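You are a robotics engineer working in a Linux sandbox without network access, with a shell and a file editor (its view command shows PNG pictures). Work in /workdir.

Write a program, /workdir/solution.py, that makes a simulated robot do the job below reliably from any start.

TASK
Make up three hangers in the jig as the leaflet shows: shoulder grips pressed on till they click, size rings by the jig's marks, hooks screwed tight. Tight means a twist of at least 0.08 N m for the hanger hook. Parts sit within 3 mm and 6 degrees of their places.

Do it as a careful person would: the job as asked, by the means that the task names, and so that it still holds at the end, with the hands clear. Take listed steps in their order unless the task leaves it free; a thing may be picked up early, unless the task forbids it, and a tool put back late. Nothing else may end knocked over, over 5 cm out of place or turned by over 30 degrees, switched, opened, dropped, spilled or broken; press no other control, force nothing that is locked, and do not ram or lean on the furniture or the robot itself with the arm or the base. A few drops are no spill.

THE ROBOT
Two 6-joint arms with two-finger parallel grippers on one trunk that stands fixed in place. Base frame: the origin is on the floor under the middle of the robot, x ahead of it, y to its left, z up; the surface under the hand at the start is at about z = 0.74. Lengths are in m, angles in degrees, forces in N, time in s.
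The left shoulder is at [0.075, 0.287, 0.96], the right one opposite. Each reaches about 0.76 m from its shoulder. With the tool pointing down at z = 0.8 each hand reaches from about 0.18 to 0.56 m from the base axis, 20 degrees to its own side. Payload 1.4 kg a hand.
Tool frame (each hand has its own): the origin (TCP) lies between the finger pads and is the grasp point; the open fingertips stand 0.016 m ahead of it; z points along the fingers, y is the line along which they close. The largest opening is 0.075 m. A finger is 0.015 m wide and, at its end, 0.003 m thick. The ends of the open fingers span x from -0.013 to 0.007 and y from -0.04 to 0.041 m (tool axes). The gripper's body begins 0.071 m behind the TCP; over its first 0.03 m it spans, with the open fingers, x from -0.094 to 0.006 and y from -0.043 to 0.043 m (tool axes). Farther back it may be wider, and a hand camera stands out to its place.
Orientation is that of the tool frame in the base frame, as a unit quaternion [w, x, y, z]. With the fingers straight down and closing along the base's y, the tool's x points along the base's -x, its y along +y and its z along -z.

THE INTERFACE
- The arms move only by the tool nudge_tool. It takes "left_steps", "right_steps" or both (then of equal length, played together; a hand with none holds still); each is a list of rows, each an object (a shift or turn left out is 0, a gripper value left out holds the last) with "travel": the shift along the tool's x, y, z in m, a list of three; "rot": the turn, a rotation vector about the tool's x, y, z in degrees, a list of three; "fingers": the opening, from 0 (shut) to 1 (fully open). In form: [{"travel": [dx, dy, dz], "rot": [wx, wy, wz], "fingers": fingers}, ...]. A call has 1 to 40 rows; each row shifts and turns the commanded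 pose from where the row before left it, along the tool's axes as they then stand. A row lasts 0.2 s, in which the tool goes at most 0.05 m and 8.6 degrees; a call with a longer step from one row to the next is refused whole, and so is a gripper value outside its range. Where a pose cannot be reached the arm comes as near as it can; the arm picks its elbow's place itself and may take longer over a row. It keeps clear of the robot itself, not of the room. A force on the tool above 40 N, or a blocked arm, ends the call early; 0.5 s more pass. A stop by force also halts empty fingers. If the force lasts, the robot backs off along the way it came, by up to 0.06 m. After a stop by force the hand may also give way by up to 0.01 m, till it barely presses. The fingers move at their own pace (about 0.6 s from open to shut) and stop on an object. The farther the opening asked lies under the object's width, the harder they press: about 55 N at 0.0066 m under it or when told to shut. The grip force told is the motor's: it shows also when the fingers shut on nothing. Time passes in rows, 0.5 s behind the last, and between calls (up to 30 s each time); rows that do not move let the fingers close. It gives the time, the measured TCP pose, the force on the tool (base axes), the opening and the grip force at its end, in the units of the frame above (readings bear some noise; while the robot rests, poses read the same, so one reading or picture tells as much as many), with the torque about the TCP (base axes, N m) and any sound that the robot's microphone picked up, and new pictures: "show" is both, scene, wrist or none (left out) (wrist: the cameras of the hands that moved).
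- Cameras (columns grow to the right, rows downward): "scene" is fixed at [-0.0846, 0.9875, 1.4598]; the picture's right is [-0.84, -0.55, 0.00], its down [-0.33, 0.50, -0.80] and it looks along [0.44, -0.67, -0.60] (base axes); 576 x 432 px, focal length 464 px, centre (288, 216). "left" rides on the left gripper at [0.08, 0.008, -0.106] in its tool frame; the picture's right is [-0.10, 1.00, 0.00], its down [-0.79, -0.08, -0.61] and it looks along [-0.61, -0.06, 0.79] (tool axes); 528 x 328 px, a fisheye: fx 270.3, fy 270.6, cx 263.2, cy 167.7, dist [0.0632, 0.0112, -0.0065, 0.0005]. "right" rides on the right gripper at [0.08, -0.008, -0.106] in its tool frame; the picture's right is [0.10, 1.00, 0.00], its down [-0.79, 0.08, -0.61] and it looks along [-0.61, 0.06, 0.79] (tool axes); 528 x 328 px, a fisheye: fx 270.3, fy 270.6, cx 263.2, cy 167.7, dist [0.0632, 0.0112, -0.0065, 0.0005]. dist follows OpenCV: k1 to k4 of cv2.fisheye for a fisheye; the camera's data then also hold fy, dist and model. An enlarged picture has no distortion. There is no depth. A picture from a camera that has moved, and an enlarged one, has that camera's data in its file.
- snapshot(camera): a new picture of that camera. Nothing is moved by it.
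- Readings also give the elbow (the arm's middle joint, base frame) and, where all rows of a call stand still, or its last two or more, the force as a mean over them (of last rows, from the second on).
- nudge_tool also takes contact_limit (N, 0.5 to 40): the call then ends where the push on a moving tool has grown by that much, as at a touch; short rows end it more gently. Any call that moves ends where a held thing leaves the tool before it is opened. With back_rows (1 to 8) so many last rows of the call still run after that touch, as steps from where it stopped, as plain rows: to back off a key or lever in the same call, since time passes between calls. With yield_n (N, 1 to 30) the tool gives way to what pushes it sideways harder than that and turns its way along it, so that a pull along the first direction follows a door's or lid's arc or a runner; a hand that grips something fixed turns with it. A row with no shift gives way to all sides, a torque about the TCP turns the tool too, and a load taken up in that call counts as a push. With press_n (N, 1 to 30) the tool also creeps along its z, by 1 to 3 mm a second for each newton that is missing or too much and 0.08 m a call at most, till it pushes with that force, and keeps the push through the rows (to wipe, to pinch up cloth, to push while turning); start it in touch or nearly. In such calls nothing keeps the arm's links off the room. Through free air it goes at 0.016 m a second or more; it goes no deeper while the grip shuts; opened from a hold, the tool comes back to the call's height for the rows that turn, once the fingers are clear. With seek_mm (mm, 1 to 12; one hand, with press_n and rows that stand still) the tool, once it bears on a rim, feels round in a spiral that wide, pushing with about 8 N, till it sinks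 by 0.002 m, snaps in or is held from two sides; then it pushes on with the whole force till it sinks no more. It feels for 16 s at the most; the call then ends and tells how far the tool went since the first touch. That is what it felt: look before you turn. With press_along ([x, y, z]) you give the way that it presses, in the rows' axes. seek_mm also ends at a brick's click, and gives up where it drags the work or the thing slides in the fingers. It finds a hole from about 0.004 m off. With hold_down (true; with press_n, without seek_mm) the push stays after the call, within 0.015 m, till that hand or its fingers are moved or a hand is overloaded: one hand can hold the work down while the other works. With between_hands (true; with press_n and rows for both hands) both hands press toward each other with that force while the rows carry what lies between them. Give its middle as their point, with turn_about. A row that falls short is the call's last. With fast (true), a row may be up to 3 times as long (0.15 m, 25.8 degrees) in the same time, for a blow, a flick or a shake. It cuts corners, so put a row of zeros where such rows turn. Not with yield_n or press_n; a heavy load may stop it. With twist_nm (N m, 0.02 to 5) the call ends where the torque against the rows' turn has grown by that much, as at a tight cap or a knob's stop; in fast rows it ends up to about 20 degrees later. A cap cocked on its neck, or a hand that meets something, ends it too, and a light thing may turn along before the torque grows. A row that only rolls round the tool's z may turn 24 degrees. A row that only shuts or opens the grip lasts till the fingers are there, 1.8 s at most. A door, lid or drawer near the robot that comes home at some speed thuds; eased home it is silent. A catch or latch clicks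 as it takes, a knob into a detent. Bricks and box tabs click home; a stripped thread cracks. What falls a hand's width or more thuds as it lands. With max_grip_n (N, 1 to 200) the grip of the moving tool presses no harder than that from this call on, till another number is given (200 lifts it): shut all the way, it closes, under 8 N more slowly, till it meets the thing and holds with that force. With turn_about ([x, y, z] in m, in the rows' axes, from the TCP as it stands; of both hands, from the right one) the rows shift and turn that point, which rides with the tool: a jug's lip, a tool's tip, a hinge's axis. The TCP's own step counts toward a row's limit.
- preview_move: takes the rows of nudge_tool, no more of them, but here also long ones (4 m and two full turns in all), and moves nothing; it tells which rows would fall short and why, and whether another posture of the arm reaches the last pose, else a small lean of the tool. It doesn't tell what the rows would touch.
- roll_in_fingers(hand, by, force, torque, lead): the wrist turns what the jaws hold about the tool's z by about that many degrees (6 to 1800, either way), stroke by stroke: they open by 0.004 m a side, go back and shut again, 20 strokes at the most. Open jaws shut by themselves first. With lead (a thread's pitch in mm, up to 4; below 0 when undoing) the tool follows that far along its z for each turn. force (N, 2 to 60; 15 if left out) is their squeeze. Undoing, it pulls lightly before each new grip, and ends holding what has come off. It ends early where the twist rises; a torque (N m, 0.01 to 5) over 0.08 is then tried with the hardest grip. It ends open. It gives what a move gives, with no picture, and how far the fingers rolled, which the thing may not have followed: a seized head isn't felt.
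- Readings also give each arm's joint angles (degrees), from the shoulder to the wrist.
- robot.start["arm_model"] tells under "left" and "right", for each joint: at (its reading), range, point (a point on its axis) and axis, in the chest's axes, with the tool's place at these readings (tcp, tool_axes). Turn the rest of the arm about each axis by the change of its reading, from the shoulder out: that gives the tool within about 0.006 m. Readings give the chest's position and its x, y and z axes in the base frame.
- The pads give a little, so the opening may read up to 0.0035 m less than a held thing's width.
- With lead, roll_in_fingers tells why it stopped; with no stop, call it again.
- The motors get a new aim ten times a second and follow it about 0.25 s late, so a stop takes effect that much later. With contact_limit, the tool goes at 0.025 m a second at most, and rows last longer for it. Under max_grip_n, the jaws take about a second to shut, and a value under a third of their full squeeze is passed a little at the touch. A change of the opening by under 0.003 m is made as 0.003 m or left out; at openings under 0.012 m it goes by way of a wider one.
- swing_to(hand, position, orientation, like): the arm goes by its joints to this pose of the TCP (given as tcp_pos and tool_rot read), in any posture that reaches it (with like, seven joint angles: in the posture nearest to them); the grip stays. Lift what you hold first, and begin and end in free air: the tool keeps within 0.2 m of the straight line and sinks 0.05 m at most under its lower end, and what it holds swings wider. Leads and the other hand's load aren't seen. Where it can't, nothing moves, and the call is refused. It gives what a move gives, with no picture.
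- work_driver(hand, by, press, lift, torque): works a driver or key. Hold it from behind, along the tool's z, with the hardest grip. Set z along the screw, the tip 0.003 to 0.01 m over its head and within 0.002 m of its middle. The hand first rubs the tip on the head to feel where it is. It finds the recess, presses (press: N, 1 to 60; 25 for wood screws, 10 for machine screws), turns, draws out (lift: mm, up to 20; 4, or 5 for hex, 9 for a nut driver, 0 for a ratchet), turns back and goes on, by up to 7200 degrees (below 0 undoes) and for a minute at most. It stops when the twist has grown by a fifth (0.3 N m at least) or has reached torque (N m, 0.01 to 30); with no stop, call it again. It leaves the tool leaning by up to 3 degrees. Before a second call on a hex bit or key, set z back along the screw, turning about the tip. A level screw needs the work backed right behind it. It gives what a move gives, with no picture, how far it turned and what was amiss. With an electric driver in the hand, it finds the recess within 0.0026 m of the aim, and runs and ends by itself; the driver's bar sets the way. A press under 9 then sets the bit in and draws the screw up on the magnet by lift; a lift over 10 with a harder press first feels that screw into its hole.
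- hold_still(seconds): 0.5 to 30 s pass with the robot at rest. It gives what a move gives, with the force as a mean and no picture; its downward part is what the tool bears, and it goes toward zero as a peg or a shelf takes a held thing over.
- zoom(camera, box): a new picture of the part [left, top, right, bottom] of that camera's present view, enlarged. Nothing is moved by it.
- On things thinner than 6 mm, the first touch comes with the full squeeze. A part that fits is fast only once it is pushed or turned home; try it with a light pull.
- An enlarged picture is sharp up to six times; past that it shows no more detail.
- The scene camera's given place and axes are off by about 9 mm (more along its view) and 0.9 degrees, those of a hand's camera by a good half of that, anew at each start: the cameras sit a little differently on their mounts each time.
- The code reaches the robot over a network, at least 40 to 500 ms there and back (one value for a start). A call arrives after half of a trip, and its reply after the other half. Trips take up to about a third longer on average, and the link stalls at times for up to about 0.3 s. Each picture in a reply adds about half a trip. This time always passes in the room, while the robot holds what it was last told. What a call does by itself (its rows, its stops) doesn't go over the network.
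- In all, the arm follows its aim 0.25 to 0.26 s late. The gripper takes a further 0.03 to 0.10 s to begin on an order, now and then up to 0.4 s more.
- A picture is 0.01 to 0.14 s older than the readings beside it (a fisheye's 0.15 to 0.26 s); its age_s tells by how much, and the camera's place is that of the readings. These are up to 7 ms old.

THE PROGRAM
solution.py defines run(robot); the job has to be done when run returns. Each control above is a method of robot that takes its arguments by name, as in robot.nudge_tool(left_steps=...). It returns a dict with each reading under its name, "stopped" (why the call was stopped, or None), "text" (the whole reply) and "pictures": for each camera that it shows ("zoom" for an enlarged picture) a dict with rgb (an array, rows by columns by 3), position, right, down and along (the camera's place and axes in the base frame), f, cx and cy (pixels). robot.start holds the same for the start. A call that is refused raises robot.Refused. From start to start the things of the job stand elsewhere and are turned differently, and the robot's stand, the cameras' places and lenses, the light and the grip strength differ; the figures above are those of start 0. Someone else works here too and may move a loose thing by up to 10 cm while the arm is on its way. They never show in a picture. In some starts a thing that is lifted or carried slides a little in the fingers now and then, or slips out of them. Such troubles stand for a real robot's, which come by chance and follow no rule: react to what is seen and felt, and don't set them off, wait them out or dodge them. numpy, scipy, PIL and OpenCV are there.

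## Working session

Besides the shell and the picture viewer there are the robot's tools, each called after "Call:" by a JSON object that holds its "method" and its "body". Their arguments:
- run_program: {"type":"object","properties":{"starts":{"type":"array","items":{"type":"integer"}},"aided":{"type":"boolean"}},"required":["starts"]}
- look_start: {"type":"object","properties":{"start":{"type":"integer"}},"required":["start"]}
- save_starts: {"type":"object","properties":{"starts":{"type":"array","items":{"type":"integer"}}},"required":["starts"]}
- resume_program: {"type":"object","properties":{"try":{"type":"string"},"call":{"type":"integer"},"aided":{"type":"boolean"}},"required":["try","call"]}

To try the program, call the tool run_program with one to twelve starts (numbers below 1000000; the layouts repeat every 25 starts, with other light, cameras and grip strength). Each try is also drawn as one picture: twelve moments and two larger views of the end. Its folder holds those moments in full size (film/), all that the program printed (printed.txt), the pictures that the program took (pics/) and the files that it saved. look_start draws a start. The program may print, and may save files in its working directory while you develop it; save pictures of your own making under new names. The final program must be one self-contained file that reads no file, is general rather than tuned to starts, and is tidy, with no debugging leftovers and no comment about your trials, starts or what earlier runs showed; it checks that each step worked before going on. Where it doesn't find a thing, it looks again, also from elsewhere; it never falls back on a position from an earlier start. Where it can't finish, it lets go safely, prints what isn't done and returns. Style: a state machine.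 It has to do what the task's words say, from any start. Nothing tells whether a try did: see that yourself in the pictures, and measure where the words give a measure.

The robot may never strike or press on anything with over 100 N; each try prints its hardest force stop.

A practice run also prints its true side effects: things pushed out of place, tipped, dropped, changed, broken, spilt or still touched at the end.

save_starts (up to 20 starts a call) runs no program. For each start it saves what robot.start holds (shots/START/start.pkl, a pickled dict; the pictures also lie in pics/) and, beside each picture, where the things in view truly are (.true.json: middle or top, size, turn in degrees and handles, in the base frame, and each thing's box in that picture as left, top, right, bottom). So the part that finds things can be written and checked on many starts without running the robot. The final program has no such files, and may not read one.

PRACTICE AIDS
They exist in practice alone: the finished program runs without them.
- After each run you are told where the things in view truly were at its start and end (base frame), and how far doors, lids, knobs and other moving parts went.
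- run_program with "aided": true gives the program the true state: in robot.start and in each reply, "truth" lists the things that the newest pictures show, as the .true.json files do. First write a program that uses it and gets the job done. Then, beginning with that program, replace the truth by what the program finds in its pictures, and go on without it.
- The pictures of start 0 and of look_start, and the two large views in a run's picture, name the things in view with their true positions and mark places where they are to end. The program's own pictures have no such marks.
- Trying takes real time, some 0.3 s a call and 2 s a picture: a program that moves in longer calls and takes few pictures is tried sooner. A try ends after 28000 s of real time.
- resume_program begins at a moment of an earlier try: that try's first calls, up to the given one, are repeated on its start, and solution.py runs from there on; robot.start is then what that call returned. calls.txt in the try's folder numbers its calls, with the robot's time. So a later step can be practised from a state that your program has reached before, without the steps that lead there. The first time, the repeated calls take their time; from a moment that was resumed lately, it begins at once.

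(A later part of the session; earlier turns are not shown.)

```bash
cd /workdir && cat src/j_job.py src/z_run.py src/c_parts.py
```

```text
# ---------------------------------------------------------------- the job

State = enum.Enum('State', 'WAKE LOCATE SURVEY READ_MARKS CHOOSE PICK DELIVER FASTEN INSPECT RECOVER GIVE_UP FINISH DONE')
# Per kind, in the leaflet's order: the height of its place over the bar's feet, its turns, and its places along a bar.
SEATS = {'bar': (0.0, (0, 180), [0.0]),
         'grip': (GRIP_SEAT, (0, 180), [NOTCH_MIDDLE, -NOTCH_MIDDLE]),
         'ring': (BAR_HEIGHT, range(0, 360, 20), [0.0]),
         'hook': (STUD_HEIGHT - THREAD_DEPTH, range(0, 360, 15), [0.0])}
JIG_LOOKOUTS = [(0.49, 0.2), (0.42, 0.25), (0.6, 0.15), (0.52, -0.1), (0.52, 0.45)]
OVERVIEWS = [(-0.05, -0.38), (-0.14, -0.12), (-0.05, 0.38), (-0.15, 0.1), (0.08, -0.3), (-0.15, -0.5), (-0.15, 0.3),
             (0.08, 0.5), (0.08, -0.52), (0.08, 0.28), (-0.15, 0.55), (0.1, 0.0)]
MOST_SETBACKS, MOST_INSPECTIONS = 12, 2


class Place:
    """Where one part of a hanger is to end, and how far that has got."""

    def __init__(self, kind, slot, along):
        self.kind, self.slot, self.along, self.thing, self.done = kind, slot, along, None, False

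    def __str__(self):
        side = f'{"left" if self.along > 0 else "right"} ' if self.along else ''
        return f'the {side}{self.kind} of the {("near", "middle", "far")[self.slot]} hanger'


class Job:
    """The state machine: each state is a method that does its work and returns the next state."""

    def __init__(self, robot):
        self.cell, self.marks, self.tied = Cell(robot), None, []
        self.places = [Place(kind, slot, along) for kind in SEATS for slot in (2, 1, 0) for along in SEATS[kind][2]]
        self.transfer, self.failed, self.last_seen = None, [], []
        self.setbacks, self.inspections = 0, 0

    def work(self, state):
        while state is not State.DONE:
            NOTE('state', self, state)
            try:
                state = getattr(self, state.name.lower())()
            except (Trouble, self.cell.robot.Refused) as trouble:
                state = self.after_trouble(state, trouble)

    def after_trouble(self, state, trouble):
        print(f'{state.name}: {trouble}')
        self.setbacks += 2 if state is State.FASTEN else 1
        self.failed += [self.transfer] * (state in (State.PICK, State.DELIVER))
        self.forget(getattr(trouble, 'lost', None))
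        if state in (State.GIVE_UP, State.FINISH):
            return State.FINISH if state is State.GIVE_UP else State.DONE
        return State.RECOVER if self.setbacks < MOST_SETBACKS else State.GIVE_UP

    def forget(self, lost):
        """Drops a thing from what is known; a hook missing from the holder puts all of the holder in doubt."""
        if lost is None:
            return
        gone = [lost]
        for holder in self.cell.of_kind('holder'):
            hooks = [part_at(self.cell, 'hook', foot) for foot in peg_feet(holder)]
            gone += [holder, *hooks] * (lost in hooks)
        self.cell.things = [thing for thing in self.cell.things if thing not in gone]
        self.last_seen = [lost.middle[:2]]
        for place in self.places:
            if place.thing is lost:
                place.thing, place.done = None, False

    @property
    def place(self):
        """The place that is being worked on."""
        return next((place for place in self.places if not place.done), None)

    def spots(self, place):
        height, turns, _ = SEATS[place.kind]
        pose = self.cell.jig.pose @ shift(SLOTS[place.slot], place.along, REST_HEIGHT + height)
        bar = next(other.thing for other in self.places if other.slot == place.slot)
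        return [Spot(pose @ rz(turn), self.cell.jig if place.kind == 'bar' else bar, 0.0) for turn in turns]

    def spot_taken(self, place):
        return min(self.spots(place), key=lambda spot: angle_between(spot.pose[:3, 0], place.thing.pose[:3, 0]))

    def colour(self, place):
        return self.marks[place.slot] if place.kind == 'ring' else KINDS[place.kind].colours[0]

    def missing(self):
        return [kind for kind in ('holder', *SEATS) if lacks(self.cell, kind)]

    def wake(self):
        """Finds each camera's place on its hand, and takes the arms out of the way."""
        for arm in self.cell.arms:
            arm.sync()
            found = arm.find_camera(arm.lens)
            arm.move([PARKED])
            arm.relax()
            if not (found or arm.find_camera(arm.look())):
                print(f'the {arm.hand} camera does not show its fingers well')
        return State.CHOOSE

    def locate(self):
        """Finds the jig with each arm's camera."""
        cell = self.cell
        for arm in [arm for arm in cell.arms if arm not in self.tied]:
            points = ([cell.jig.middle[:2]] if cell.jig else []) + JIG_LOOKOUTS
            if not any(cell.move_to_vantage(arm, np.r_[point, TABLE], 0.44, 30) and look_for_jig(cell, arm)
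                       for point in points):
                raise Trouble(f'the {arm.hand} camera does not find the jig')
            self.tied.append(arm)
        return State.CHOOSE

    def sweep(self, kinds):
        """Looks over the table from one place after another, till all things of these kinds are known."""
        cell = self.cell
        for point in self.last_seen + [cell.jig.middle[:2] + offset for offset in OVERVIEWS]:
            if not set(kinds) & set(self.missing()):
                break
            point = np.r_[point + cell.random.normal(0, 0.01 * self.setbacks, 2), TABLE]
            arm = next((arm for arm in cell.by_nearness(point) if cell.move_to_vantage(arm, point, 0.34, 15)), None)
            if arm:
                register(cell, arm)
                look_for_parts(cell, arm, kinds, bool(self.last_seen))

    def views_of(self, kind, point, steep, turns):
        """While a kind is missing, brings one camera after another to see a point, and yields its arm."""
        for turn, arm in itertools.product(turns, self.cell.by_nearness(point)):
            if kind in self.missing() and self.cell.move_to_vantage(arm, point, 0.26, steep, turn):
                yield arm

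    def survey(self):
        """Looks for what is missing: on the table, on the holder, and in the place that is being worked on."""
        cell, place = self.cell, self.place
        self.sweep(['holder', 'bar', 'ring', 'grip'])
        for holder in cell.of_kind('holder'):
            for arm in self.views_of('hook', holder.middle + [0, 0, 0.04], 50, (0, 45, -45)):
                sight(cell, arm, holder, 3, 3)
                for foot in sorted(peg_feet(holder), key=lambda foot: np.linalg.norm(foot[:3, 3] - arm.tool[:3, 3])):
                    look_at_spot(cell, arm, Thing('hook', foot))
        if self.last_seen and place:
            pose = raised(self.spots(place)[0].pose, FITTINGS[place.kind].rest * MM)
            guess = Thing(place.kind, pose, self.colour(place))
            for arm in self.views_of(place.kind, guess.middle, 40, (0, 40)):
                register(cell, arm)
                look_at_spot(cell, arm, guess)
        self.sweep(['hook'])
        if self.missing():
            raise Trouble(f'not all are found: {", ".join(self.missing())}')
        return State.CHOOSE

    def read_marks(self):
        """Reads which colour the jig marks for each slot; the close looks also tie both arms to the jig."""
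        cell, patches = self.cell, collections.defaultdict(list)
        for arm, look in itertools.product(cell.arms, ((0.3, 55, 25), (0.27, 20, -25), (0.25, 65, -15))):
            if cell.move_to_vantage(arm, cell.jig.middle, *look) and register(cell, arm):
                for colour, places in mark_patches(arm.look(cell.jig.middle, 0.13), cell.screens(), cell.jig).items():
                    patches[colour] += places.tolist()
        NOTE('marks', patches)
        across = {colour: np.median(places) for colour, places in patches.items() if len(places) > 100}
        if len(across) < len(SLOTS) or np.diff(sorted(across.values())).min() < 0.04:
            raise Trouble('the marks of the jig are not clear')
        self.marks = sorted(across, key=across.get)
        return State.CHOOSE

    def choose(self):
        """Decides what comes next, by what is known and what is done."""
        cell, place = self.cell, self.place
        if len(self.tied) < len(cell.arms):
            return State.LOCATE
        if any(arm.load for arm in cell.arms):
            return State.DELIVER
        if self.missing():
            return State.SURVEY
        if self.marks is None:
            return State.READ_MARKS
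        if place is None:
            return State.INSPECT
        place.thing = place.thing or part_at(cell, place.kind, self.spots(place)[0].pose)
        if place.thing:
            return State.FASTEN
        loose = [thing for thing in cell.of_kind(place.kind)
                 if thing.colour == self.colour(place) and all(other.thing is not thing for other in self.places)]
        self.transfer = next_transfer(cell, loose, self.spots(place), self.failed)
        return State.PICK

    def pick(self):
        take(self.cell, self.transfer.arm, self.transfer.thing, self.transfer.grasp)
        return State.DELIVER

    def deliver(self):
        """Brings the load to its place, or to where it waits for another grasp."""
        cell, (thing, arm, _, stop, final) = self.cell, self.transfer
        hopeless = sum(old is self.transfer for old in self.failed) >= 2
        spot = None if hopeless else spot_for_load(cell, arm, self.spots(self.place) if final else [stop])
        if spot and final:
            set_on(cell, arm, spot)
            self.place.thing = thing
            return State.FASTEN
        self.lay_down(arm, spot)
        self.failed, self.setbacks = [old for old in self.failed if old.thing is not thing], self.setbacks + 1
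        return State.CHOOSE if self.setbacks < MOST_SETBACKS else State.GIVE_UP

    def lay_down(self, arm, spot=None, searches=(waiting_spots, spots_as_held)):
        for search in searches:
            spot = spot or spot_for_load(self.cell, arm, search(self.cell, arm.load))
        if spot is None:
            raise Trouble(f'there is no spot for the {arm.load.kind}')
        (set_on if spot.anchor else put_down)(self.cell, arm, spot)

    def fasten(self):
        """Presses a grip home or screws a hook tight; bars and rings are done once they sit."""
        place, spot = self.place, self.spot_taken(self.place)
        if place.kind == 'hook':
            screw_tight(self.cell, place.thing, spot)
        else:
            if place.kind == 'grip':
                press_home(self.cell, place.thing, spot)
            place.thing.pose = spot.pose
        place.done, self.setbacks = True, 0
        return State.CHOOSE

    def inspect(self):
        """Looks the hangers over from several sides; a part that is not seen in its place is taken up again."""
        cell, unseen, middle = self.cell, self.places, self.cell.jig.middle + [0, 0, 0.06]
        for arm, look in itertools.product(cell.by_nearness(middle), ((0.3, 35, 0), (0.3, 40, 45), (0.3, 40, -45))):
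            if unseen and cell.move_to_vantage(arm, middle, *look) and register(cell, arm):
                unseen = [place for place in unseen if seen_height(cell, arm, place.thing, self.spot_taken(place)) > 2.5]
        self.inspections += 1
        for place in unseen:
            print(f'INSPECT: {place} is not seen in its place')
            place.done = False
            self.forget(place.thing if place.kind in ('bar', 'ring') else None)
        return State.CHOOSE if unseen and self.inspections < MOST_INSPECTIONS else State.FINISH

    def recover(self):
        """Gets the hands out of touch, whatever they were doing."""
        for arm in self.cell.arms:
            arm.rest()
            if not arm.synced:
                arm.sync()
            if not arm.parked:
                if not arm.load:
                    arm.fingers(arm.gap + 10 * MM)
                arm.move([lifted(arm, arm.q, HOVER)], 0.3)
                arm.relax()
        return State.CHOOSE

    def give_up(self):
        """Lets go safely of what the hands hold."""
        self.recover()
        for arm in self.cell.arms:
            if arm.load:
                self.lay_down(arm, searches=[spots_as_held])
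        return State.FINISH

    def finish(self):
        """Tells what is not done, and takes the hands away."""
        undone = [str(place) for place in self.places if not place.done]
        print('Not done: ' + ', '.join(undone) if undone else 'All three hangers are made up.')
        for arm in self.cell.arms:
            self.cell.park(arm)
        return State.DONE


def run(robot):
    Job(robot).work(State.WAKE)


# ---------------------------------------------------------------- the things of the job (outlines in mm)

TABLE = 0.74
SLOTS = (-70 * MM, 0.0, 70 * MM)
PLATE_HEIGHT, REST_HEIGHT = 12.1 * MM, 30.1 * MM
BAR_HEIGHT, STUD_HEIGHT, NOTCH_MIDDLE = 74 * MM, 99 * MM, 155 * MM
GRIP_HEIGHT, GRIP_SEAT = 15.7 * MM, 11 * MM
LOOP_RADIUS, LOOP_HEIGHT, THREAD_DEPTH = 22 * MM, 59.8 * MM, 11 * MM
HOLDER_HEIGHT, PEG_HEIGHT = 12.2 * MM, 22 * MM
PEGS = (-70 * MM, 0.0, 70 * MM)


def make_jig():
    """Origin: middle of the plate's underside; x runs across the slots, y along them."""
    prisms = []
    for s in (-1, 1):
        prisms.append(block(-95, 95, s * 142.2, s * 194.7, 12.1, 29.8))
        stop = [(180.7, 29.8), (195, 29.8), (195, 39.05), (185, 39.05), (180.7, 34)]
        prisms.append(extrude([(s * y, z) for y, z in stop], 0, -95, 95))
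        for a, b in ((-99.85, -76.55), (-63.45, -6.55), (6.55, 63.45), (76.55, 99.85)):
            post = [(a, 12.1), (b, 12.1), (b, 68), (b - 3.8, 76), (a + 3.8, 76), (a, 68)]
            prisms.append(extrude(post, 1, s * 75 - 6.95, s * 75 + 6.95))
    plate = block(-104, 104, -198.2, 198.2, 0.2, 12.1)
    edges = [edge for corners in prisms for edge in prism_edges(corners)] + prism_edges(plate)[4:8]
    return Shape(prisms + [plate], edges)


def make_bar():
    """Origin: on the stud's axis, level with the feet; y runs along the bar, z along the stud."""
    half = [(0, 45.4), (22.45, 45.4), (132.6, 1.3), (178.5, 1.3), (178.5, 22.2), (174.8, 22.2), (173.5, 18.2),
            (138.8, 18.2), (136.8, 22.6), (132.2, 22.9), (21.9, 72.3), (0, 72.3)]
    wood = [block(-4.55, 4.55, -21.9, 21.9, 45.4, 72.3)]
    edges = path_edges(np.linspace((0, 0, 74.5), (0, 0, 97), 40), 2.4)
    for s in (-1, 1):
        for corners in ((1, 2, 9, 10), (2, 7, 8, 9), (2, 3, 6, 7), (3, 4, 5, 6)):
            wood.append(extrude([(s * half[k][0], half[k][1]) for k in corners], 0, -4.55, 4.55))
        for x in (-4.55, 4.55):
            edges += path_edges([(x, s * y, z) for y, z in half], 1.3)
        edges += path_edges([(-4.55, s * 178.5, 22.2), (4.55, s * 178.5, 22.2)], 1.3)
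    return Shape([rounded(corners, 1.3) for corners in wood] + [extrude(disc(2.1, 8), 2, 73, 99)], edges)


def make_grip():
    """Origin: between the feet; y runs along the channel."""
    legs = [extrude([(s * 10.25, 0), (s * 10.25, 9.5), (s * 6.3, 9.5), (s * 6.3, 2), (s * 8, 0)], 1, -16, 16)
            for s in (-1, 1)]
    back = block(-9.35, 9.35, -15.1, 15.1, 10.3, 14.9)
    return Shape(legs + [rounded(back, 0.8)],
                 prism_edges(legs[0]) + prism_edges(legs[1]) + prism_edges(back, 0.8)[4:], MM)


def make_ring():
    edges = rim(10.03, 0.7) + rim(10.03, 13.15) + rim(9.3, 14) + rim(2.9, 13.9)
    return Shape([np.vstack([extrude(disc(10.03), 2, 0.7, 13.15), extrude(disc(9.3), 2, 0, 13.9)])],
                 edges + path_edges(np.linspace((0, 0, 0.7), (0, 0, 13.15), 20), 10.03), MM)


def make_hook():
    """Origin: middle of the ferrule's mouth; the loop lies in the x-z plane and is open toward +x."""
    turns = np.linspace(236, -15, 15) * DEG
    wire = np.vstack([[(0, 0, 18.5), (0, 0, 32)], np.c_[22 * np.cos(turns), 0 * turns, 59.8 + 22 * np.sin(turns)]])
    edges = rim(6.42, 0) + rim(6.42, 14) + path_edges(np.linspace((0, 0, 0), (0, 0, 14), 25), 6.42)
    rods = [rounded(np.array([a, b]) * MM, 1.2) for a, b in zip(wire[:-2:2], wire[2::2])]
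    return Shape([np.vstack([extrude(disc(6.42), 2, 0, 14), extrude(disc(2.2), 2, 14, 18.5)])] + rods,
                 edges + path_edges(wire, 1.7), 1.5 * MM)


def make_holder():
    """Origin: middle of the underside; the pegs stand along x."""
    plate = block(-94.7, 94.7, -21.75, 21.75, 0, 11.6)
    return Shape([plate], prism_edges(plate))


JIG, BAR, GRIP, RING, HOOK, HOLDER = make_jig(), make_bar(), make_grip(), make_ring(), make_hook(), make_holder()


# ---------------------------------------------------------------- the robot (link and tool frames)

def box_shape(*sizes):
    corners = block(*sizes)
    return Shape([corners], prism_edges(corners), 10 * MM)


LIMBS = {1: box_shape(-38, 38, -45, 45, 40, 290), 2: box_shape(-92, 25, -42, 42, -20, 250),
         3: box_shape(-40, 40, -42, 42, -20, 105)}


def camera_mount(hand):
    s = SIDE[hand]
    along = unit([-0.609, -0.0597 * s, 0.791])
    down = unit(np.cross(along, [-0.0975 * s, 0.9952, 0]))
    pose = shift(0.08, 0.008 * s, -0.106)
    pose[:3, :3] = np.c_[np.cross(down, along), down, along]
    return pose


def finger_points(points, side, gap):
    return (np.array(points, float) + [0, gap / MM / 2, 0]) * [1, side, 1]


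def finger_outline(gap):
    """The edges of both fingers that their own camera sees against the room."""
    inner = [(6.7, 0, 15.4), (-2.4, 0, 15.2), (-11.8, -0.1, 7.5), (-19.1, -0.1, -2.2), (-39.3, 0.5, -30.6)]
    outer = [(6.7, 2.6, 15.4), (7.3, 7.05, -12.1), (7.6, 13.4, -28.2), (8.1, 22.9, -52.6)]
    core = [(6.5, 0.2, 15), (-2.2, 0.2, 15), (-17.5, 0.2, -2), (6.7, 0.2, -2), (6.5, 2.3, 15), (7, 6.7, -12)]
    edges = [edge for side in (-1, 1) for path in (inner, outer, [(6.7, 0.7, 16.1), (6.7, 2, 16.1)])
             for edge in path_edges(finger_points(path, side, gap))]
    return Shape([finger_points(core, side, gap) * MM for side in (-1, 1)], edges, MM)


@functools.lru_cache(maxsize=None)
def hand_shape(gap_mm, with_camera=True):
    """Fingers, body and camera, for what they hide and what they may hit."""
    tip = [(6.7, 0, 16), (-2.4, 0, 16), (6.7, 2.6, 16), (-2.4, 2.6, 16), (-11.8, 0, 7.5), (-11.8, 3.5, 7.5),
           (7.3, 0, -12), (7.3, 7, -12), (-26.5, 0, -12), (-26.5, 5, -12)]
    root = tip[6:] + [(8.3, 2, -71), (8.1, 24, -52), (8.3, 27, -71), (-39.3, 0.5, -30.6), (-88, 2, -53),
                      (-88, 2, -71), (-88, 24, -71), (-88, 20, -53)]
    solids = [finger_points(points, side, gap_mm * MM) * MM for side in (-1, 1) for points in (tip, root)]
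    rail = max(46, gap_mm / 2 + 25)
    solids += [block(-94, 9, -rail, rail, -96, -64), extrude(disc(33, 8) - [44, 0], 2, -200, -96)]
    camera = extrude([(91, -97.5), (108, -119.5), (86, -137), (69, -114.5)], 1, -22, 22)
    solids += [camera, extrude([(80, -112), (90, -133), (-15, -150), (-15, -122)], 1, -16, 16)] * with_camera
    return Shape(solids, [(corners[a], corners[b], 0.0) for corners in solids
                          for a, b in {tuple(sorted(pair)) for face in ConvexHull(corners).simplices
                                       for pair in itertools.combinations(face, 2)}], 6 * MM)
```

```bash
cd /workdir && cat src/b_vision.py src/f_finding.py
```

```text
# ---------------------------------------------------------------- pictures

# Tests on the logarithms of red, green and blue, each taken against that of the bare table.
COLOURS = {'pale': lambda r, g, b: (b - r > 0.11) & (abs(r - g) < 0.35) & (g > -0.9),
           'brown': lambda r, g, b: (r - g > 0.08) & (r - g < 0.65) & (g < -0.35) & (b - g > -0.45),
           'brass': lambda r, g, b: (b - g < -0.13) & (r - g > -0.3) & (r - g < 0.45),
           'yellow': lambda r, g, b: (b - g < -0.35) & (abs(r - g) < 0.3) & (g > -0.9),
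           'green': lambda r, g, b: r - g < -0.45,
           'red': lambda r, g, b: r - g > 0.65}


class View:
    """One picture with its lens; `pose` is where the camera is taken to be, `tone` how the table looks to it."""

    def __init__(self, picture, tone=np.zeros(3)):
        self.rgb, self.tone = picture['rgb'], tone
        self.smooth = cv2.GaussianBlur(self.rgb.astype(np.float32), (0, 0), 0.8)
        u, _, v = np.linalg.svd(np.array([picture[k] for k in ('right', 'down', 'along')], float).T)
        self.pose = shift(*picture['position'])
        self.pose[:3, :3] = u @ v
        self.focal = np.array([picture['f'], picture.get('fy', picture['f'])])
        self.centre = np.array([picture['cx'], picture['cy']]) - 0.5
        self.dist = np.array(picture['dist']) if picture.get('model') == 'fisheye' else None

    def _stretch(self, theta):
        t2, k = theta * theta, self.dist
        return 1 + t2 * (k[0] + t2 * (k[1] + t2 * (k[2] + t2 * k[3])))

    def pixels(self, points):
        """Pixels of points given in the camera's frame."""
        if self.dist is None:
            return points[..., :2] / np.maximum(points[..., 2:], 1e-4) * self.focal + self.centre
        radius = np.hypot(points[..., 0], points[..., 1]) + 1e-12
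        theta = np.minimum(np.arctan2(radius, points[..., 2]), 1.6)
        return points[..., :2] * (theta * self._stretch(theta) / radius)[..., None] * self.focal + self.centre

    def project(self, points):
        return self.pixels(carry(inverse(self.pose), points))

    def rays(self, pixels):
        flat = (np.asarray(pixels, float) - self.centre) / self.focal
        if self.dist is None:
            local = np.concatenate([flat, np.ones_like(flat[..., :1])], -1)
        else:
            radius = np.linalg.norm(flat, axis=-1, keepdims=True) + 1e-12
            theta = radius
            for _ in range(6):
                theta = radius / self._stretch(theta)
            local = np.concatenate([flat * np.sin(theta) / radius, np.cos(theta)], -1)
        return unit(local) @ self.pose[:3, :3].T

    def on_level(self, pixels, z):
        rays = self.rays(pixels)
        return self.pose[:3, 3] + rays * (z - self.pose[2, 3]) / np.minimum(rays[..., 2:], -1e-3)

    def inside(self, pixels, margin=2):
        size = np.array(self.rgb.shape[1::-1])
        return ((pixels >= margin) & (pixels <= size - 1 - margin)).all(-1)

    def sample(self, pixels, image=None):
        """Interpolated values at pixels of shape (n, m, 2)."""
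        pixels = pixels.astype(np.float32)
        return cv2.remap(self.smooth if image is None else image, pixels[..., 0], pixels[..., 1],
                         cv2.INTER_LINEAR, borderMode=cv2.BORDER_REPLICATE)

    def shows(self, colour, pixels):
        """Which pixels, of shape (n, m, 2), have this colour."""
        return COLOURS[colour](*np.moveaxis(np.log(self.sample(pixels) + 6) - self.tone, 2, 0))


# ---------------------------------------------------------------- shapes

class Solid:
    """A convex body, as far as it hides things."""

    def __init__(self, corners):
        hull = ConvexHull(corners)
        self.corners, self.planes = hull.points[hull.vertices], np.unique(hull.equations.round(6), axis=0)
        self.middle = (self.corners.min(0) + self.corners.max(0)) / 2
        self.radius = np.linalg.norm(self.corners - self.middle, axis=1).max()

    def hides(self, eye, points, margin):
        """Which points lie behind the body, grown by the margin, as seen from the eye."""
        back = eye - points
        along = np.clip(((self.middle - points) * back).sum(1) / (back * back).sum(1), 0, 1)
        near = np.linalg.norm(points + along[:, None] * back - self.middle, axis=1) < self.radius + abs(margin)
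        out = np.zeros(len(points), bool)
        if near.any():
            height = points[near] @ self.planes[:, :3].T + self.planes[:, 3] - margin
            rate = back[near] @ self.planes[:, :3].T
            rate[rate == 0] = 1e-12
            enter = np.where(rate < 0, -height / rate, 0).max(1)
            leave = np.where(rate > 0, -height / rate, 1).min(1)
            out[near] = np.maximum(enter, 0) < np.minimum(leave, 1)
        return out

    def distance(self, points):
        """A lower bound of each point's distance from the body; negative inside."""
        return (points @ self.planes[:, :3].T + self.planes[:, 3]).max(-1)


def extrude(outline, axis, low, high):
    """Corners (m) of an outline (mm) drawn out along an axis."""
    outline = np.array(outline, float)
    return np.vstack([np.insert(outline, axis, end, 1) for end in (low, high)]) * MM


def rectangle(a0, a1, b0, b1):
    return [(a0, b0), (a1, b0), (a1, b1), (a0, b1)]


def block(x0, x1, y0, y1, z0, z1):
    return extrude(rectangle(x0, x1, y0, y1), 2, z0, z1)


def rounded(corners, radius):
    """Corners of a body grown all round by a radius (mm)."""
    return (corners[:, None] + np.vstack([np.eye(3), -np.eye(3)]) * radius * MM).reshape(-1, 3)


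def prism_edges(corners, radius=0.0):
    n = len(corners) // 2
    pairs = [(i + k, (i + 1) % n + k) for k in (0, n) for i in range(n)] + [(i, i + n) for i in range(n)]
    return [(corners[a], corners[b], radius * MM) for a, b in pairs]


def disc(radius, sides=24):
    turns = np.arange(sides) * 2 * np.pi / sides
    return radius * np.c_[np.cos(turns), np.sin(turns)]


def path_edges(points, radius=0.0):
    """Edges along a path (mm). With a radius they are round rods, which show their two flanks."""
    points = np.array(points, float) * MM
    return [(a, b, radius * MM) for a, b in zip(points[:-1], points[1:])]


def rim(radius, z):
    points = np.insert(disc(radius, 36), 2, z, 1)
    return path_edges(np.vstack([points, points[:1]]))


class Shape:
    """A thing's solids and the edges that it shows in a picture."""

    def __init__(self, solids, edges=(), spacing=2 * MM):
        self.solids = [Solid(corners) for corners in solids]
        self.corners = np.vstack([solid.corners for solid in self.solids])
        self.core = np.vstack([0.7 * solid.corners + 0.3 * solid.middle for solid in self.solids])
        rows = [np.zeros((0, 7))]
        for a, b, radius in edges:
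            count = max(1, int(round(np.linalg.norm(b - a) / spacing)))
            points = a + (b - a) * ((np.arange(count) + 0.5) / count)[:, None]
            rows += [np.c_[points, np.tile([*unit(b - a), flank], (count, 1))] for flank in {radius, -radius}]
        rows = np.vstack(rows)
        self.points, self.tangents, self.flanks = rows[:, :3], rows[:, 3:6], rows[:, 6:]
        both = np.vstack([self.corners, self.points])
        self.low, self.high = both.min(0), both.max(0)
        self.middle, self.radius = (self.low + self.high) / 2, np.linalg.norm(self.high - self.low) / 2

    def distance(self, points, most):
        """A lower bound of the least distance of these points from the solids, capped at `most`."""
        near = points[((points > self.low - most) & (points < self.high + most)).all(1)]
        return min([most] + [solid.distance(near).min() for solid in self.solids if len(near)])

    def hides(self, eye, points, margin):
        out = np.zeros(len(points), bool)
        for solid in self.solids:
            out |= solid.hides(eye, points, margin)
        return out

    def edge_points(self, eye):
        return self.points + self.flanks * unit(np.cross(self.tangents, eye - self.points))

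    def outline(self, eye):
        """Edge points and their directions that an eye (in the thing's frame) sees."""
        points = self.edge_points(eye)
        seen = ~self.hides(eye, points, -0.15 * MM)
        return points[seen], self.tangents[seen]


def separation(shape, pose, other, other_pose, most):
    """How far apart two placed shapes are, capped at `most`."""
    between = inverse(other_pose) @ pose
    if np.linalg.norm(carry(between, shape.middle) - other.middle) > shape.radius + other.radius + most:
        return most
    return min(other.distance(carry(between, shape.points), most),
               shape.distance(carry(inverse(between), other.points), most))


def unhidden(view, points, screens, margin=0.7 * MM):
    """Which points are in the picture and not behind a screen, that is a (shape, pose)."""
    seen = view.inside(view.project(points), 4)
    for shape, pose in screens:
        back = inverse(pose)
        seen[seen] = ~shape.hides(carry(back, view.pose[:3, 3]), carry(back, points[seen]), margin)
    return seen


# ---------------------------------------------------------------- fitting shapes to pictures

MODEL_ERROR, INDEPENDENT_EDGES, FEWEST_EDGES, FULL_SUPPORT = 0.12 * MM, 24, 30, 0.79


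class Trace:
    """The edges of a picture that lie near a shape's outline."""

    def __init__(self, view, shape, pose, screens, reach, most=700):
        self.view, self.to_camera = view, inverse(view.pose)
        points, tangents = shape.outline(carry(inverse(pose), view.pose[:3, 3]))
        seen = np.flatnonzero(unhidden(view, carry(pose, points), screens))
        if len(seen) > most:
            seen = seen[np.linspace(0, len(seen) - 1, most).astype(int)]
        points, tangents = points[seen], tangents[seen]
        pixels = view.project(carry(pose, points))
        along = view.project(carry(pose, points + tangents * 1e-5)) - pixels
        length = np.linalg.norm(along, axis=1)
        keep = length > 0.25 * np.median(length) if len(length) else np.zeros(0, bool)
        self.points, self.pixels, along = points[keep], pixels[keep], unit(along[keep])
        self.normals = np.c_[-along[:, 1], along[:, 0]]
        self.offsets = self.strength = np.zeros((len(self.points), 1))
        if len(self.points):
            self._find_edges(along, reach)

    def _find_edges(self, along, reach):
        steps = np.arange(-reach - 1.5, reach + 1.6, 0.5)
        line = self.pixels[:, None] + steps[:, None] * self.normals[:, None]
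        strands = [self.view.sample(line + k * along[:, None]) for k in (-1.5, 0, 1.5)]
        profile = sum(strands) / 3
        across = np.linalg.norm(profile[:, 2:] - profile[:, :-2], axis=2)
        lengthwise = np.linalg.norm(strands[2] - strands[0], axis=2)[:, 2:-2] / 3
        before, here, after = across[:, :-2], across[:, 1:-1], across[:, 2:]
        peak = (here >= before) & (here > after) & (lengthwise < 0.6 * here)
        contrast = here / (0.5 * profile[:, 2:-2].mean(2) + 40)
        strength = np.where(peak, np.clip((contrast - 0.02) / 0.07, 0, 1), 0)
        offsets = steps[2:-2] + 0.25 * (after - before) / np.maximum(2 * here - before - after, 1e-3)
        best = np.argsort(-strength + 1e-3 * abs(steps[2:-2]), axis=1)[:, :6]
        self.offsets, self.strength = np.take_along_axis(offsets, best, 1), np.take_along_axis(strength, best, 1)

    def pull(self, pose, width):
        """Per point: how far the edge lies off (px), a weight, and the change per step of the pose."""
        placed = self.to_camera @ pose
        local = carry(placed, self.points)
        pixels = self.view.pixels(local)
        gaps = self.offsets - ((pixels - self.pixels) * self.normals).sum(1)[:, None]
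        likely = self.strength * np.exp(-0.5 * (gaps / width) ** 2)
        total = likely.sum(1) + 1e-9
        slope = np.stack([((self.view.pixels(local + 1e-6 * axis) - pixels) * self.normals).sum(1) * 1e6
                          for axis in placed[:3, :3].T], 1)
        return (likely * gaps).sum(1) / total, total / (total + 0.25), np.c_[slope, np.cross(self.points, slope)]


class Fit:
    """A shape's pose fitted to pictures, from a guess whose doubt is given per axis of the shape (m, rad)."""

    def __init__(self, shape, views, guess, doubt, screens=(), reaches=(8, 4, 2), start=None, most=700):
        doubt = np.asarray(doubt, float)
        prior = np.diag(doubt ** -2.0) if doubt.ndim == 1 else np.linalg.inv(doubt)
        self.pose = guess if start is None else start
        self.information, self.support, self.count = np.zeros((6, 6)), 0.0, 0
        for reach in reaches:
            traces = [Trace(view, shape, self.pose, screens, reach, most) for view in views]
            self.count = sum(len(trace.points) for trace in traces)
            if self.count < 8:
                self.support = 0.0
                break
            for width in np.geomspace(reach / 2, max(reach / 5, 0.6), 4):
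                gaps, weights, slopes = map(np.concatenate, zip(*(t.pull(self.pose, width) for t in traces)))
                noise = max(width / 2, 0.4) ** 2 + (MODEL_ERROR * np.linalg.norm(slopes[:, :3], axis=1)) ** 2
                weights = weights / (noise * max(1.0, weights.sum() / (INDEPENDENT_EDGES * len(views))))
                self.information = slopes.T @ (slopes * weights[:, None])
                pull = slopes.T @ (weights * gaps) - prior @ step_between(guess, self.pose)
                self.pose = self.pose @ from_step(np.linalg.solve(self.information + prior, pull))
            self.support = np.concatenate([t.pull(self.pose, 0.9)[1] for t in traces]).mean() / 0.8
        self.covariance, moved = np.linalg.inv(self.information + prior), step_between(guess, self.pose)
        self.surprise = moved @ prior @ moved


def best_shifts(view, shape, pose, screens, reach, count=3):
    """Shifts (px) of a shape's outline within the reach that lay it best on the picture's edges."""
    trace = Trace(view, shape, pose, screens, 1, 400)
    if len(trace.points) < 8:
        return []
    light = 0.5 * view.smooth.mean(2) + 40
    gx, gy = (cv2.Sobel(view.smooth, cv2.CV_32F, a, b, scale=1 / 8) for a, b in ((1, 0), (0, 1)))
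    bins = np.round(np.arctan2(trace.normals[:, 1], trace.normals[:, 0]) * 8 / np.pi).astype(int) % 8
    score = np.zeros((2 * reach + 1, 2 * reach + 1), np.float32)
    for k in np.unique(bins):
        c, s = np.float32(np.cos(k * np.pi / 8)), np.float32(np.sin(k * np.pi / 8))
        edge = np.linalg.norm(c * gx + s * gy, axis=2) - 1.5 * np.linalg.norm(c * gy - s * gx, axis=2)
        edge = cv2.dilate(np.clip((edge / light - 0.02) / 0.08, 0, 1), np.ones((3, 3)))
        edge = np.pad(cv2.GaussianBlur(edge, (0, 0), 1.2), reach, constant_values=edge.mean())
        for u, v in np.round(trace.pixels[bins == k]).astype(int):
            score += edge[v:v + 2 * reach + 1, u:u + 2 * reach + 1]
    rows, cols = np.nonzero(score == cv2.dilate(score, np.ones((9, 9))))
    order = np.argsort(-score[rows, cols])[:count]
    return [(trace.pixels.mean(0), np.array([cols[i], rows[i]]) - reach) for i in order]


def colour_share(views, thing, pose, screens):
    """How much of a thing at this pose, as far as it is in sight, has the thing's colour."""
    points, hits = carry(pose, thing.shape.core), [[False]]
    for view in views:
        pixels = view.project(points[unhidden(view, points, screens)])
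        hits += [view.shows(thing.colour, pixels[None])[0]] if len(pixels) else []
    return np.concatenate(hits).mean()


def shifted_starts(view, shape, pose, doubt, screens):
    """Poses, swung about the eye from this one, whose outlines lie best on the picture's edges."""
    eye = shift(*view.pose[:3, 3])
    distance = np.linalg.norm(carry(pose, shape.middle) - eye[:3, 3])
    reach = int(np.clip(3 * np.sqrt(doubt.diagonal()[:3].max()) * view.focal[0] / distance, 8, 150))
    turns = [np.cross(view.rays(middle), view.rays(middle + offset))
             for middle, offset in best_shifts(view, shape, pose, screens, reach)]
    return [eye @ from_step(np.r_[0, 0, 0, turn]) @ inverse(eye) @ pose for turn in turns]


def search_fit(thing, views, guess, doubt, screens, starts=(), rounds=5):
    """The best Fit for a guess that may be many pixels off; the doubt is a covariance.

    Till a fit is beyond doubt, the search begins anew, in turn near the guess and near the best fit so far.
    """
    fits = [Fit(thing.shape, views, guess, doubt, screens, start=start) for start in (guess, *starts)]
    trial, random = guess, np.random.default_rng(0)
    for attempt in range(rounds):
        for view in views:
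            for start in shifted_starts(view, thing.shape, trial, doubt, screens):
                fit = Fit(thing.shape, [view], guess, doubt, screens, (10, 6, 4, 2), start)
                fits.append(Fit(thing.shape, views, guess, doubt, screens, start=fit.pose) if views[1:] else fit)
        most = max(fit.count for fit in fits) + 1
        for fit in fits:
            fit.share = colour_share(views, thing, fit.pose, screens)
            fit.score = fit.support * np.sqrt(fit.count / most) + 0.3 * fit.share - 0.006 * fit.surprise
        fits = [max(fits, key=lambda fit: fit.score)]
        if fits[0].support > FULL_SUPPORT or most <= FEWEST_EDGES:
            break
        trial = (guess, fits[0].pose)[attempt % 2] @ from_step(random.multivariate_normal(np.zeros(6), doubt / 2))
    best = fits[0]
    best.good = best.count >= FEWEST_EDGES and best.support > max(thing.least_support, 0.72 - 0.5 * best.share)
    return best


# ---------------------------------------------------------------- finding things on the table

def resting(shape, turn):
    """The pose, turned like this one, in which a shape touches the level 0 with its middle over the origin."""
    return shift(*-carry(turn, shape.middle)[:2], -carry(turn, shape.corners)[:, 2].min()) @ turn


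# A kind's shape and colours, the radius of a close look at it, and the support that a fit needs. Then the
# stances in which it may rest on the table and, for the first of these, the height of its top and the turns that differ.
Kind = collections.namedtuple('Kind', 'shape colours radius support stances top turns')
UPRIGHT, BAR_LYING = np.eye(4), shift(0.0495, 0, 0.006) @ ry(-90)
HOOK_LYING = [resting(HOOK, rx(94) @ rz(turn)) for turn in (0, 180)]
RING_TUMBLED = [resting(RING, ry(90))]
GRIP_TUMBLED = [resting(GRIP, turn) for turn in (ry(90), ry(180), rx(90), ry(-90), rx(-90))]
KINDS = {'jig': Kind(JIG, ['pale'], 0.2, 0.76, [UPRIGHT], 0.02, range(-12, 13, 4)),
         'holder': Kind(HOLDER, ['pale'], 0.12, 0.62, [UPRIGHT], 0.011, range(0, 180, 5)),
         'bar': Kind(BAR, ['brown'], 0.1, 0.65, [BAR_LYING, BAR_LYING @ rz(180), UPRIGHT], 0.009, range(0, 360, 4)),
         'ring': Kind(RING, ['yellow', 'green', 'red'], 0.045, 0.58, [UPRIGHT, *RING_TUMBLED], 0.009, [0]),
         'grip': Kind(GRIP, ['pale'], 0.045, 0.62, [UPRIGHT, *GRIP_TUMBLED], 0.012, range(0, 180, 15)),
         'hook': Kind(HOOK, ['brass'], 0.065, 0.55, [*HOOK_LYING, UPRIGHT], 0.005, range(0, 360, 8))}
CELL = 3 * MM


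class Thing:
    """A thing and where it is taken to be."""

    def __init__(self, kind, pose, colour=None):
        self.kind, self.shape, self.pose = kind, KINDS[kind].shape, pose
        self.colour, self.least_support = colour or KINDS[kind].colours[0], KINDS[kind].support

    @property
    def middle(self):
        return carry(self.pose, self.shape.middle)

    @property
    def stance(self):
        """The way of resting on the table that is nearest to how the thing is turned."""
        return max(KINDS[self.kind].stances, key=lambda stance: stance[2, :3] @ self.pose[2, :3])

    def doubt(self, slide, turn):
        """Covariance, in the thing's axes, of a slide (mm) and a turn (degrees) on what it rests on."""
        lean = 1.5 if self.kind == 'hook' else 0.4
        return spread([slide, slide, 0.4, lean, lean, turn], inverse(self.pose) @ shift(*self.pose[:3, 3]))

    def slide_to(self, pose):
        """Takes on just that part of a new pose that is a slide and a turn on a level."""
        self.pose = rz(heading(pose[:3, :3] @ self.pose[0, :3])) @ self.pose
        self.pose[:2, 3] += (carry(pose, self.shape.middle) - self.middle)[:2]


def covered(view, screens):
    """The pixels that these placed shapes cover."""
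    mask = np.zeros(view.rgb.shape[:2], np.uint8)
    for shape, pose in screens:
        for solid in shape.solids:
            corners = carry(inverse(view.pose) @ pose, solid.corners[::len(solid.corners) // 24 + 1])
            points = np.vstack([(corners + corner) / 2 for corner in corners])
            pixels = view.pixels(points[points[:, 2] > 0.01]).clip(-3000, 3000).astype(np.int32)
            if len(pixels):
                cv2.fillConvexPoly(mask, cv2.convexHull(pixels), 1)
    return cv2.dilate(mask, np.ones((5, 5))) > 0


def table_tone(view, screens):
    """The logarithms of the red, green and blue of the bare table in a picture."""
    rows, columns = np.nonzero(~covered(view, screens))
    rows, columns = rows[::7], columns[::7]
    x, y = view.on_level(np.c_[columns, rows], TABLE)[:, :2].T
    pixels = np.log(view.smooth[rows, columns][(x > 0.25) & (x < 0.75) & (abs(y) < 0.8)] + 6)
    pixels = pixels[pixels[:, 1] > np.percentile(pixels[:, 1], 80) - 0.4]
    warmth = pixels[:, 0] - pixels[:, 2]
    return np.median(pixels[abs(warmth - np.percentile(warmth, 75)) < 0.05], axis=0)


@functools.lru_cache(maxsize=None)
def footprint(kind, turn):
    """A thing seen from above, as a filter that scores 1 for a perfect match."""
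    shape, pose = KINDS[kind].shape, rz(turn) @ KINDS[kind].stances[0]
    half = int(shape.radius / CELL) + 8
    inside = np.zeros((2 * half + 1, 2 * half + 1), np.uint8)
    for solid in shape.solids:
        cells = carry(pose, solid.corners)[:, 1::-1] / CELL + half
        cv2.fillConvexPoly(inside, cv2.convexHull((cells * 16).astype(np.int32)), 1, shift=4)
    border = cv2.dilate(inside, np.ones((11, 11))) - cv2.dilate(inside, np.ones((3, 3)))
    return (inside / inside.sum() - border / border.sum()).astype(np.float32)


def level_grid(low, high, z, step=CELL):
    """Points between two corners on a level, as an array of rows and columns."""
    return np.stack(np.meshgrid(*(np.arange(a, b, step) for a, b in zip(low, high)), [z], indexing='ij'), -1)[:, :, 0]


def resting_guesses(view, screens, kind, low, high, most):
    """What looks like this kind of thing on the table between two corners, the likeliest first."""
    shape, colours, _, _, stances, top, turns = KINDS[kind]
    grid = level_grid(low - shape.radius - 0.02, high + shape.radius + 0.02, TABLE + top)
    pixels, guesses = view.project(grid), []
    seen = view.inside(pixels) & (view.sample(pixels, covered(view, screens).astype(np.float32)) < 0.5)
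    allowed = ((grid[..., :2] >= low) & (grid[..., :2] <= high)).all(-1)
    for colour in colours:
        level = np.where(seen, view.shows(colour, pixels) - 0.5, 0).astype(np.float32)
        best, turned = np.zeros(level.shape), np.zeros(level.shape)
        for turn in turns:
            score = cv2.filter2D(level, -1, footprint(kind, turn), borderType=cv2.BORDER_CONSTANT) * allowed
            best, turned = np.maximum(best, score), np.where(score > best, turn, turned)
        for _ in range(most):
            cell = np.unravel_index(best.argmax(), best.shape)
            if best[cell] < 0.4:
                break
            pose = shift(*grid[cell][:2], TABLE) @ rz(turned[cell]) @ stances[0]
            guesses.append((best[cell], Thing(kind, pose, colour)))
            best[np.linalg.norm(grid - grid[cell], axis=2) < min(shape.radius, 0.04) + 0.004] = 0
    return [thing for _, thing in sorted(guesses, key=lambda guess: -guess[0])]


def mark_patches(view, screens, jig):
    """Per ring colour: the places across the jig, on a millimetre grid, at which its plate shows that colour."""
    grid = level_grid((-0.1, -0.065), (0.1, 0.065), PLATE_HEIGHT + 0.3 * MM, MM).reshape(-1, 3)
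    grid = grid[unhidden(view, carry(jig.pose, grid), screens, 0.0)]
    pixels = view.project(carry(jig.pose, grid))[None]
    return {colour: grid[view.shows(colour, pixels)[0], 0] for colour in KINDS['ring'].colours} if len(grid) else {}
```

```bash
cd /workdir && cat dev/h.py; cat build.py; cat dev/ed.py dev/ck.py
```

```text
# dev harness (never part of the final program)
import os,json,io,glob,traceback,re,resource
DBG={'n':0,'log':None,'t0':time.process_time(),'truth':None}
LAST=None; MESS=None; STOP=None; RESUME=None; VERBOSE=False
def log(*a):
    if DBG['log'] is None: DBG['log']=open('log.txt','a')
    print(*a,file=DBG['log'],flush=True)
def fmt(v,d=1): return ' '.join(f'{x:.{d}f}' for x in v)
def off(a,b): return fmt(step_between(a,b)/MM_DEG)
def tilt_of(T): return f'{angle_between(T[:3,2],[0,0,-1]):.0f}'
class Stop(BaseException): pass
def PEEK(tag,a): pass
def NOTE(tag,*a):
    PEEK(tag,a)
    if tag=='call':
        arm,r=a
        if VERBOSE: log('   c',arm.robot.n,arm.hand[0],'aim',fmt(arm.aim),'| lag',fmt(arm.aim-np.delete(r[arm.hand+'_joint angles'],2)),'| F',fmt(r[arm.hand+'_force']),'|',[l for l in r['text'].split('\n') if not l.startswith(('clock','left','right','chest'))])
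        if r.get('heard'): log('  HEARD',r['heard'],'call',arm.robot.n)
        odd=[l for l in r['text'].split('\n') if not l.startswith(('clock','left_','right_','chest')) and 'joints allow' not in l]
        key=re.sub(r'[-\d.]+','#',' '.join(odd)); DBG[key]=DBG.get(key,0)+1
        if (DBG[key]<=1 and odd and odd!=['']) or (DBG[key]<12 and re.search('short|clear|slip|left the|not ',key)): log('  TEXT',arm.robot.n,' '.join(odd)[:300],'| q',fmt(arm.q,0))
        if r['stopped']: log('  STOPPED',r['stopped'],'call',arm.robot.n,'F',fmt(r[arm.hand+'_force']))
    elif tag=='fit':
        arm,thing,views,fit=a; ns=[]
        for view in views:
            DBG['n']+=1; n=DBG['n']; ns.append(n)
            im=view.rgb[:,:,::-1].copy()
            P=carry(fit.pose,thing.shape.outline(carry(inverse(fit.pose),view.pose[:3,3]))[0]); P=P[unhidden(view,P,())]
            uv=np.round(view.project(P)).astype(int); im[uv[:,1],uv[:,0]]=(0,255,0) if fit.good else (0,0,255)
            cv2.putText(im,f'{n} {thing.kind} {fit.support:.2f} {fit.share:.2f}',(4,16),0,.55,(0,255,255),2); cv2.imwrite(f'o{n:03d}.jpg',im,[1,92])
        d=step_between(thing.pose,fit.pose); d=np.r_[thing.pose[:3,:3]@d[:3],thing.pose[:3,:3]@d[3:]]/MM_DEG
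        log(f'  o{",".join(map(str,ns))} c{arm.robot.n} {arm.hand[0]} {thing.kind}{"*" if thing is arm.load else ""} {fit.support:.2f}/{fit.count}/{fit.share:.2f}/{fit.surprise:.0f}{"" if fit.good else " BAD"} | {fmt(d)}')
    elif tag=='state':
        job,state=a; DBG['job']=job; robot=job.cell.robot; extra=''
        if state is State.PICK:
            t=job.transfer; extra=f'{t.thing.kind} at {fmt(t.thing.pose[:2,3],3)} {t.arm.hand} w{t.grasp.width/MM:.0f} {"final" if t.final else "relay"} tilt {tilt_of(t.thing.pose@t.grasp.pose)}>{tilt_of(t.spot.pose@t.grasp.pose)}'
        log(f'{state.name} call {robot.n} cpu {time.process_time()-DBG["t0"]:.0f} [{job.place}] {extra}')
        if state in(State.CHOOSE,State.FASTEN,State.DELIVER): save(job,state,f'ck{robot.n}.pkl')
        if STOP and eval(STOP): raise Stop
        if MESS and state is State.CHOOSE and job.marks and 'messed' not in DBG and job.place and job.place.kind=='bar' and job.place.slot==2 and eval(MESS):
            DBG['messed']=1; mess(job)
    elif tag=='crept': pass
    elif tag=='nudge':
        if VERBOSE: log('   want',fmt(a[2],2),'| got',fmt(a[0].q-a[1],2),'| stick',fmt(a[0].stickiness.ravel(),1))
    elif tag=='gripped': log('  gap',round(a[0].gap/MM,1),'off',fmt(a[2]/MM_DEG),'q',fmt(a[0].q,0))
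    elif tag=='miss': log('  miss',fmt(a[0].landing_miss(a[1],a[2]),2),'q',fmt(a[0].q,0))
    elif tag=='lined': log('  lined',a[0],fmt(a[1],2))
    elif tag=='depth': log('  depth',off(a[1],a[0].pose))
    elif tag=='press': log('  press',a[1],f'{abs(a[2]).max():.1f}',fmt(a[3]/MM),a[0].heard)
    elif tag=='turned': log(f'  turned {a[1]:.0f} gap {a[0].gap/MM:.1f} lag',fmt(a[0].aim-a[0].q))
    elif tag=='marks': log('  marks',{c:(len(p),round(np.median(p)/MM) if p else None) for c,p in a[0].items()})
    else: log(' ',tag,*a)
def mess(job):
    cell=job.cell; gone=[]
    def tip(thing,axis):
        goals=table_spots(cell,thing,[(resting(thing.shape,from_step(np.r_[0,0,0,axis*73*DEG])@thing.pose),0.0)],0.03)
        c,t=plan_route(cell,thing,goals,[],[])
        log('MESS tip',thing.kind,c)
        if not t: return
        take(cell,t.arm,thing,t.grasp); put_down(cell,t.arm,spot_for_load(cell,t.arm,goals))
        log('MESS now',fmt(thing.pose[2,:3]),fmt(thing.middle,3))
    def drop(thing):
        goals=[s._replace(pose=raised(s.pose,0.02)) for s in table_spots(cell,thing,[(rx(20),0.0)],0.07)]
        c,t=plan_route(cell,thing,goals,[],[])
        log('MESS drop',thing.kind,c)
        if not t: return
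        take(cell,t.arm,thing,t.grasp); cell.travel(t.arm,t.arm.joints(t.spot.pose@inverse(t.arm.hold))); let_go(t.arm); log('MESS at',fmt(thing.middle,3))
    grips=cell.of_kind('grip'); ring=cell.of_kind('ring')[0]; hook=cell.of_kind('hook')[1]
    for f,thing in [(lambda g:tip(g,g.pose[:3,1]),grips[0]),(lambda g:(tip(g,g.pose[:3,1]),tip(g,g.pose[:3,1])),grips[1]),(lambda g:tip(g,g.pose[:3,0]),grips[2]),(lambda g:tip(g,g.pose[:3,1]),ring),(drop,hook)]:
        try: f(thing)
        except Trouble as e: log('MESS trouble',e); job.recover()
        gone.append(thing)
    for thing in gone: job.forget(thing)
    log('MESS done')
def shared(robot): return {'robot':robot,**{k:v.shape for k,v in KINDS.items()},**{k:v for k,v in globals().items() if isinstance(v,type) and k[0].isupper() and k not in('Rotation','ConvexHull')}}
def save(job,state,name):
    ids={id(v):k for k,v in shared(job.cell.robot).items()}
    class P(pickle.Pickler):
        def persistent_id(s,o):
            if id(o) in ids: return ids[id(o)]
            if isinstance(o,View): return 'lens:'+[a.hand for a in job.cell.arms if a.lens is o][0]
        def reducer_override(s,o):
            if isinstance(o,(Transfer,Grasp,Spot)): return type(o),tuple(o)
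            return NotImplemented
    with open(name,'wb') as f: P(f).dump((job,state.name,job.cell.robot.n))
    if not os.path.exists('lens.pkl'): pickle.dump({a.hand:vars(a.lens) for a in job.cell.arms},open('lens.pkl','wb'))
def load(robot,path):
    sh=shared(robot); lenses=pickle.load(open(os.path.dirname(path)+'/lens.pkl','rb'))
    class U(pickle.Unpickler):
        def persistent_load(s,k):
            if k.startswith('lens:'): v=View.__new__(View); vars(v).update(lenses[k[5:]]); return v
            return sh[k]
    return U(open(path,'rb')).load()
class Counting:
    def __init__(s,robot,n=0): s.r,s.n,s.start,s.Refused=robot,n,robot.start,robot.Refused
    def __getattr__(s,name):
        def call(**k):
            if LAST and s.n>=LAST: raise Stop
            out=getattr(s.r,name)(**k); s.n+=1; return out
        return call
_print=print
def print(*a,**k):
    key='P'+str(a[0]); DBG[key]=DBG.get(key,0)+1
    if 'file' in k: _print(*a,**k)
    elif DBG[key]==1: _print(' '.join(map(str,a))[:900 if 'Traceback' in key else 70])
    if 'file' not in k: log('!!',*a)
def run(robot):
    robot=Counting(robot)
    if robot.start['clock']>1:
        job,name,robot.n=load(robot,RESUME); state=State[name]
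    else: job,state=Job(robot),State.WAKE
    try: job.work(state)
    except Stop: pass
    except Exception: print(traceback.format_exc()[-900:])
    pickle.dump([(t.kind,t.colour,t.pose) for t in [job.cell.jig]+job.cell.things if t],open('things.pkl','wb'))
    print('calls',robot.n,'cpu',round(time.process_time()-DBG['t0']),'done',sum(p.done for p in job.places),'MB',resource.getrusage(0).ru_maxrss//1024)
import glob,sys,re
src=''.join(open(f).read() for f in sorted(glob.glob('/workdir/src/[a-y]_*.py')))
if len(sys.argv)>1:
    opts=[a for a in sys.argv[1:] if '=' in a]
    src+='\n\nimport pickle,time\nnp.set_printoptions(precision=2,suppress=True,linewidth=200)\n'+''.join(open(a).read() for a in sys.argv[1:] if '=' not in a)+'\n'+'\n'.join(opts)+'\n'
else:
    src=re.sub(r'^ *NOTE\(.*\n','',src,flags=re.M)+open('/workdir/src/z_run.py').read()
compile(src,'solution.py','exec'); open('/workdir/solution.py','w').write(src)
def sub(p,a,b,n=1):
    p='/workdir/'+(p if '/' in p else __import__('glob').glob(f'/workdir/src/{p}_*.py')[0][9:])
    s=open(p).read(); assert s.count(a)>=1,(p,a); open(p,'w').write(s.replace(a,b) if n==0 else s.replace(a,b,n))
def cut(p,a,b,new):
    p='/workdir/'+(p if '/' in p else __import__('glob').glob(f'/workdir/src/{p}_*.py')[0][9:])
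    s=open(p).read(); i=s.index(a); j=s.index(b,i+1) if b else len(s); open(p,'w').write(s[:i]+new+s[j:])
from lib import *
import lib,os,time,pickle
exec(open('/workdir/dev/h.py').read().split('class Counting')[0],lib.__dict__); lib.NOTE=lambda *a:None
class R: n=0
def ck(run,start,call=None):
    d=rundir(run,start); calls=sorted(int(f.split('/ck')[-1][:-4]) for f in glob.glob(d+'/ck*.pkl'))
    call=calls[-1] if call is None else max(c for c in calls if c<=call)
    return lib.load(R(),f'{d}/ck{call}.pkl')[0]
```

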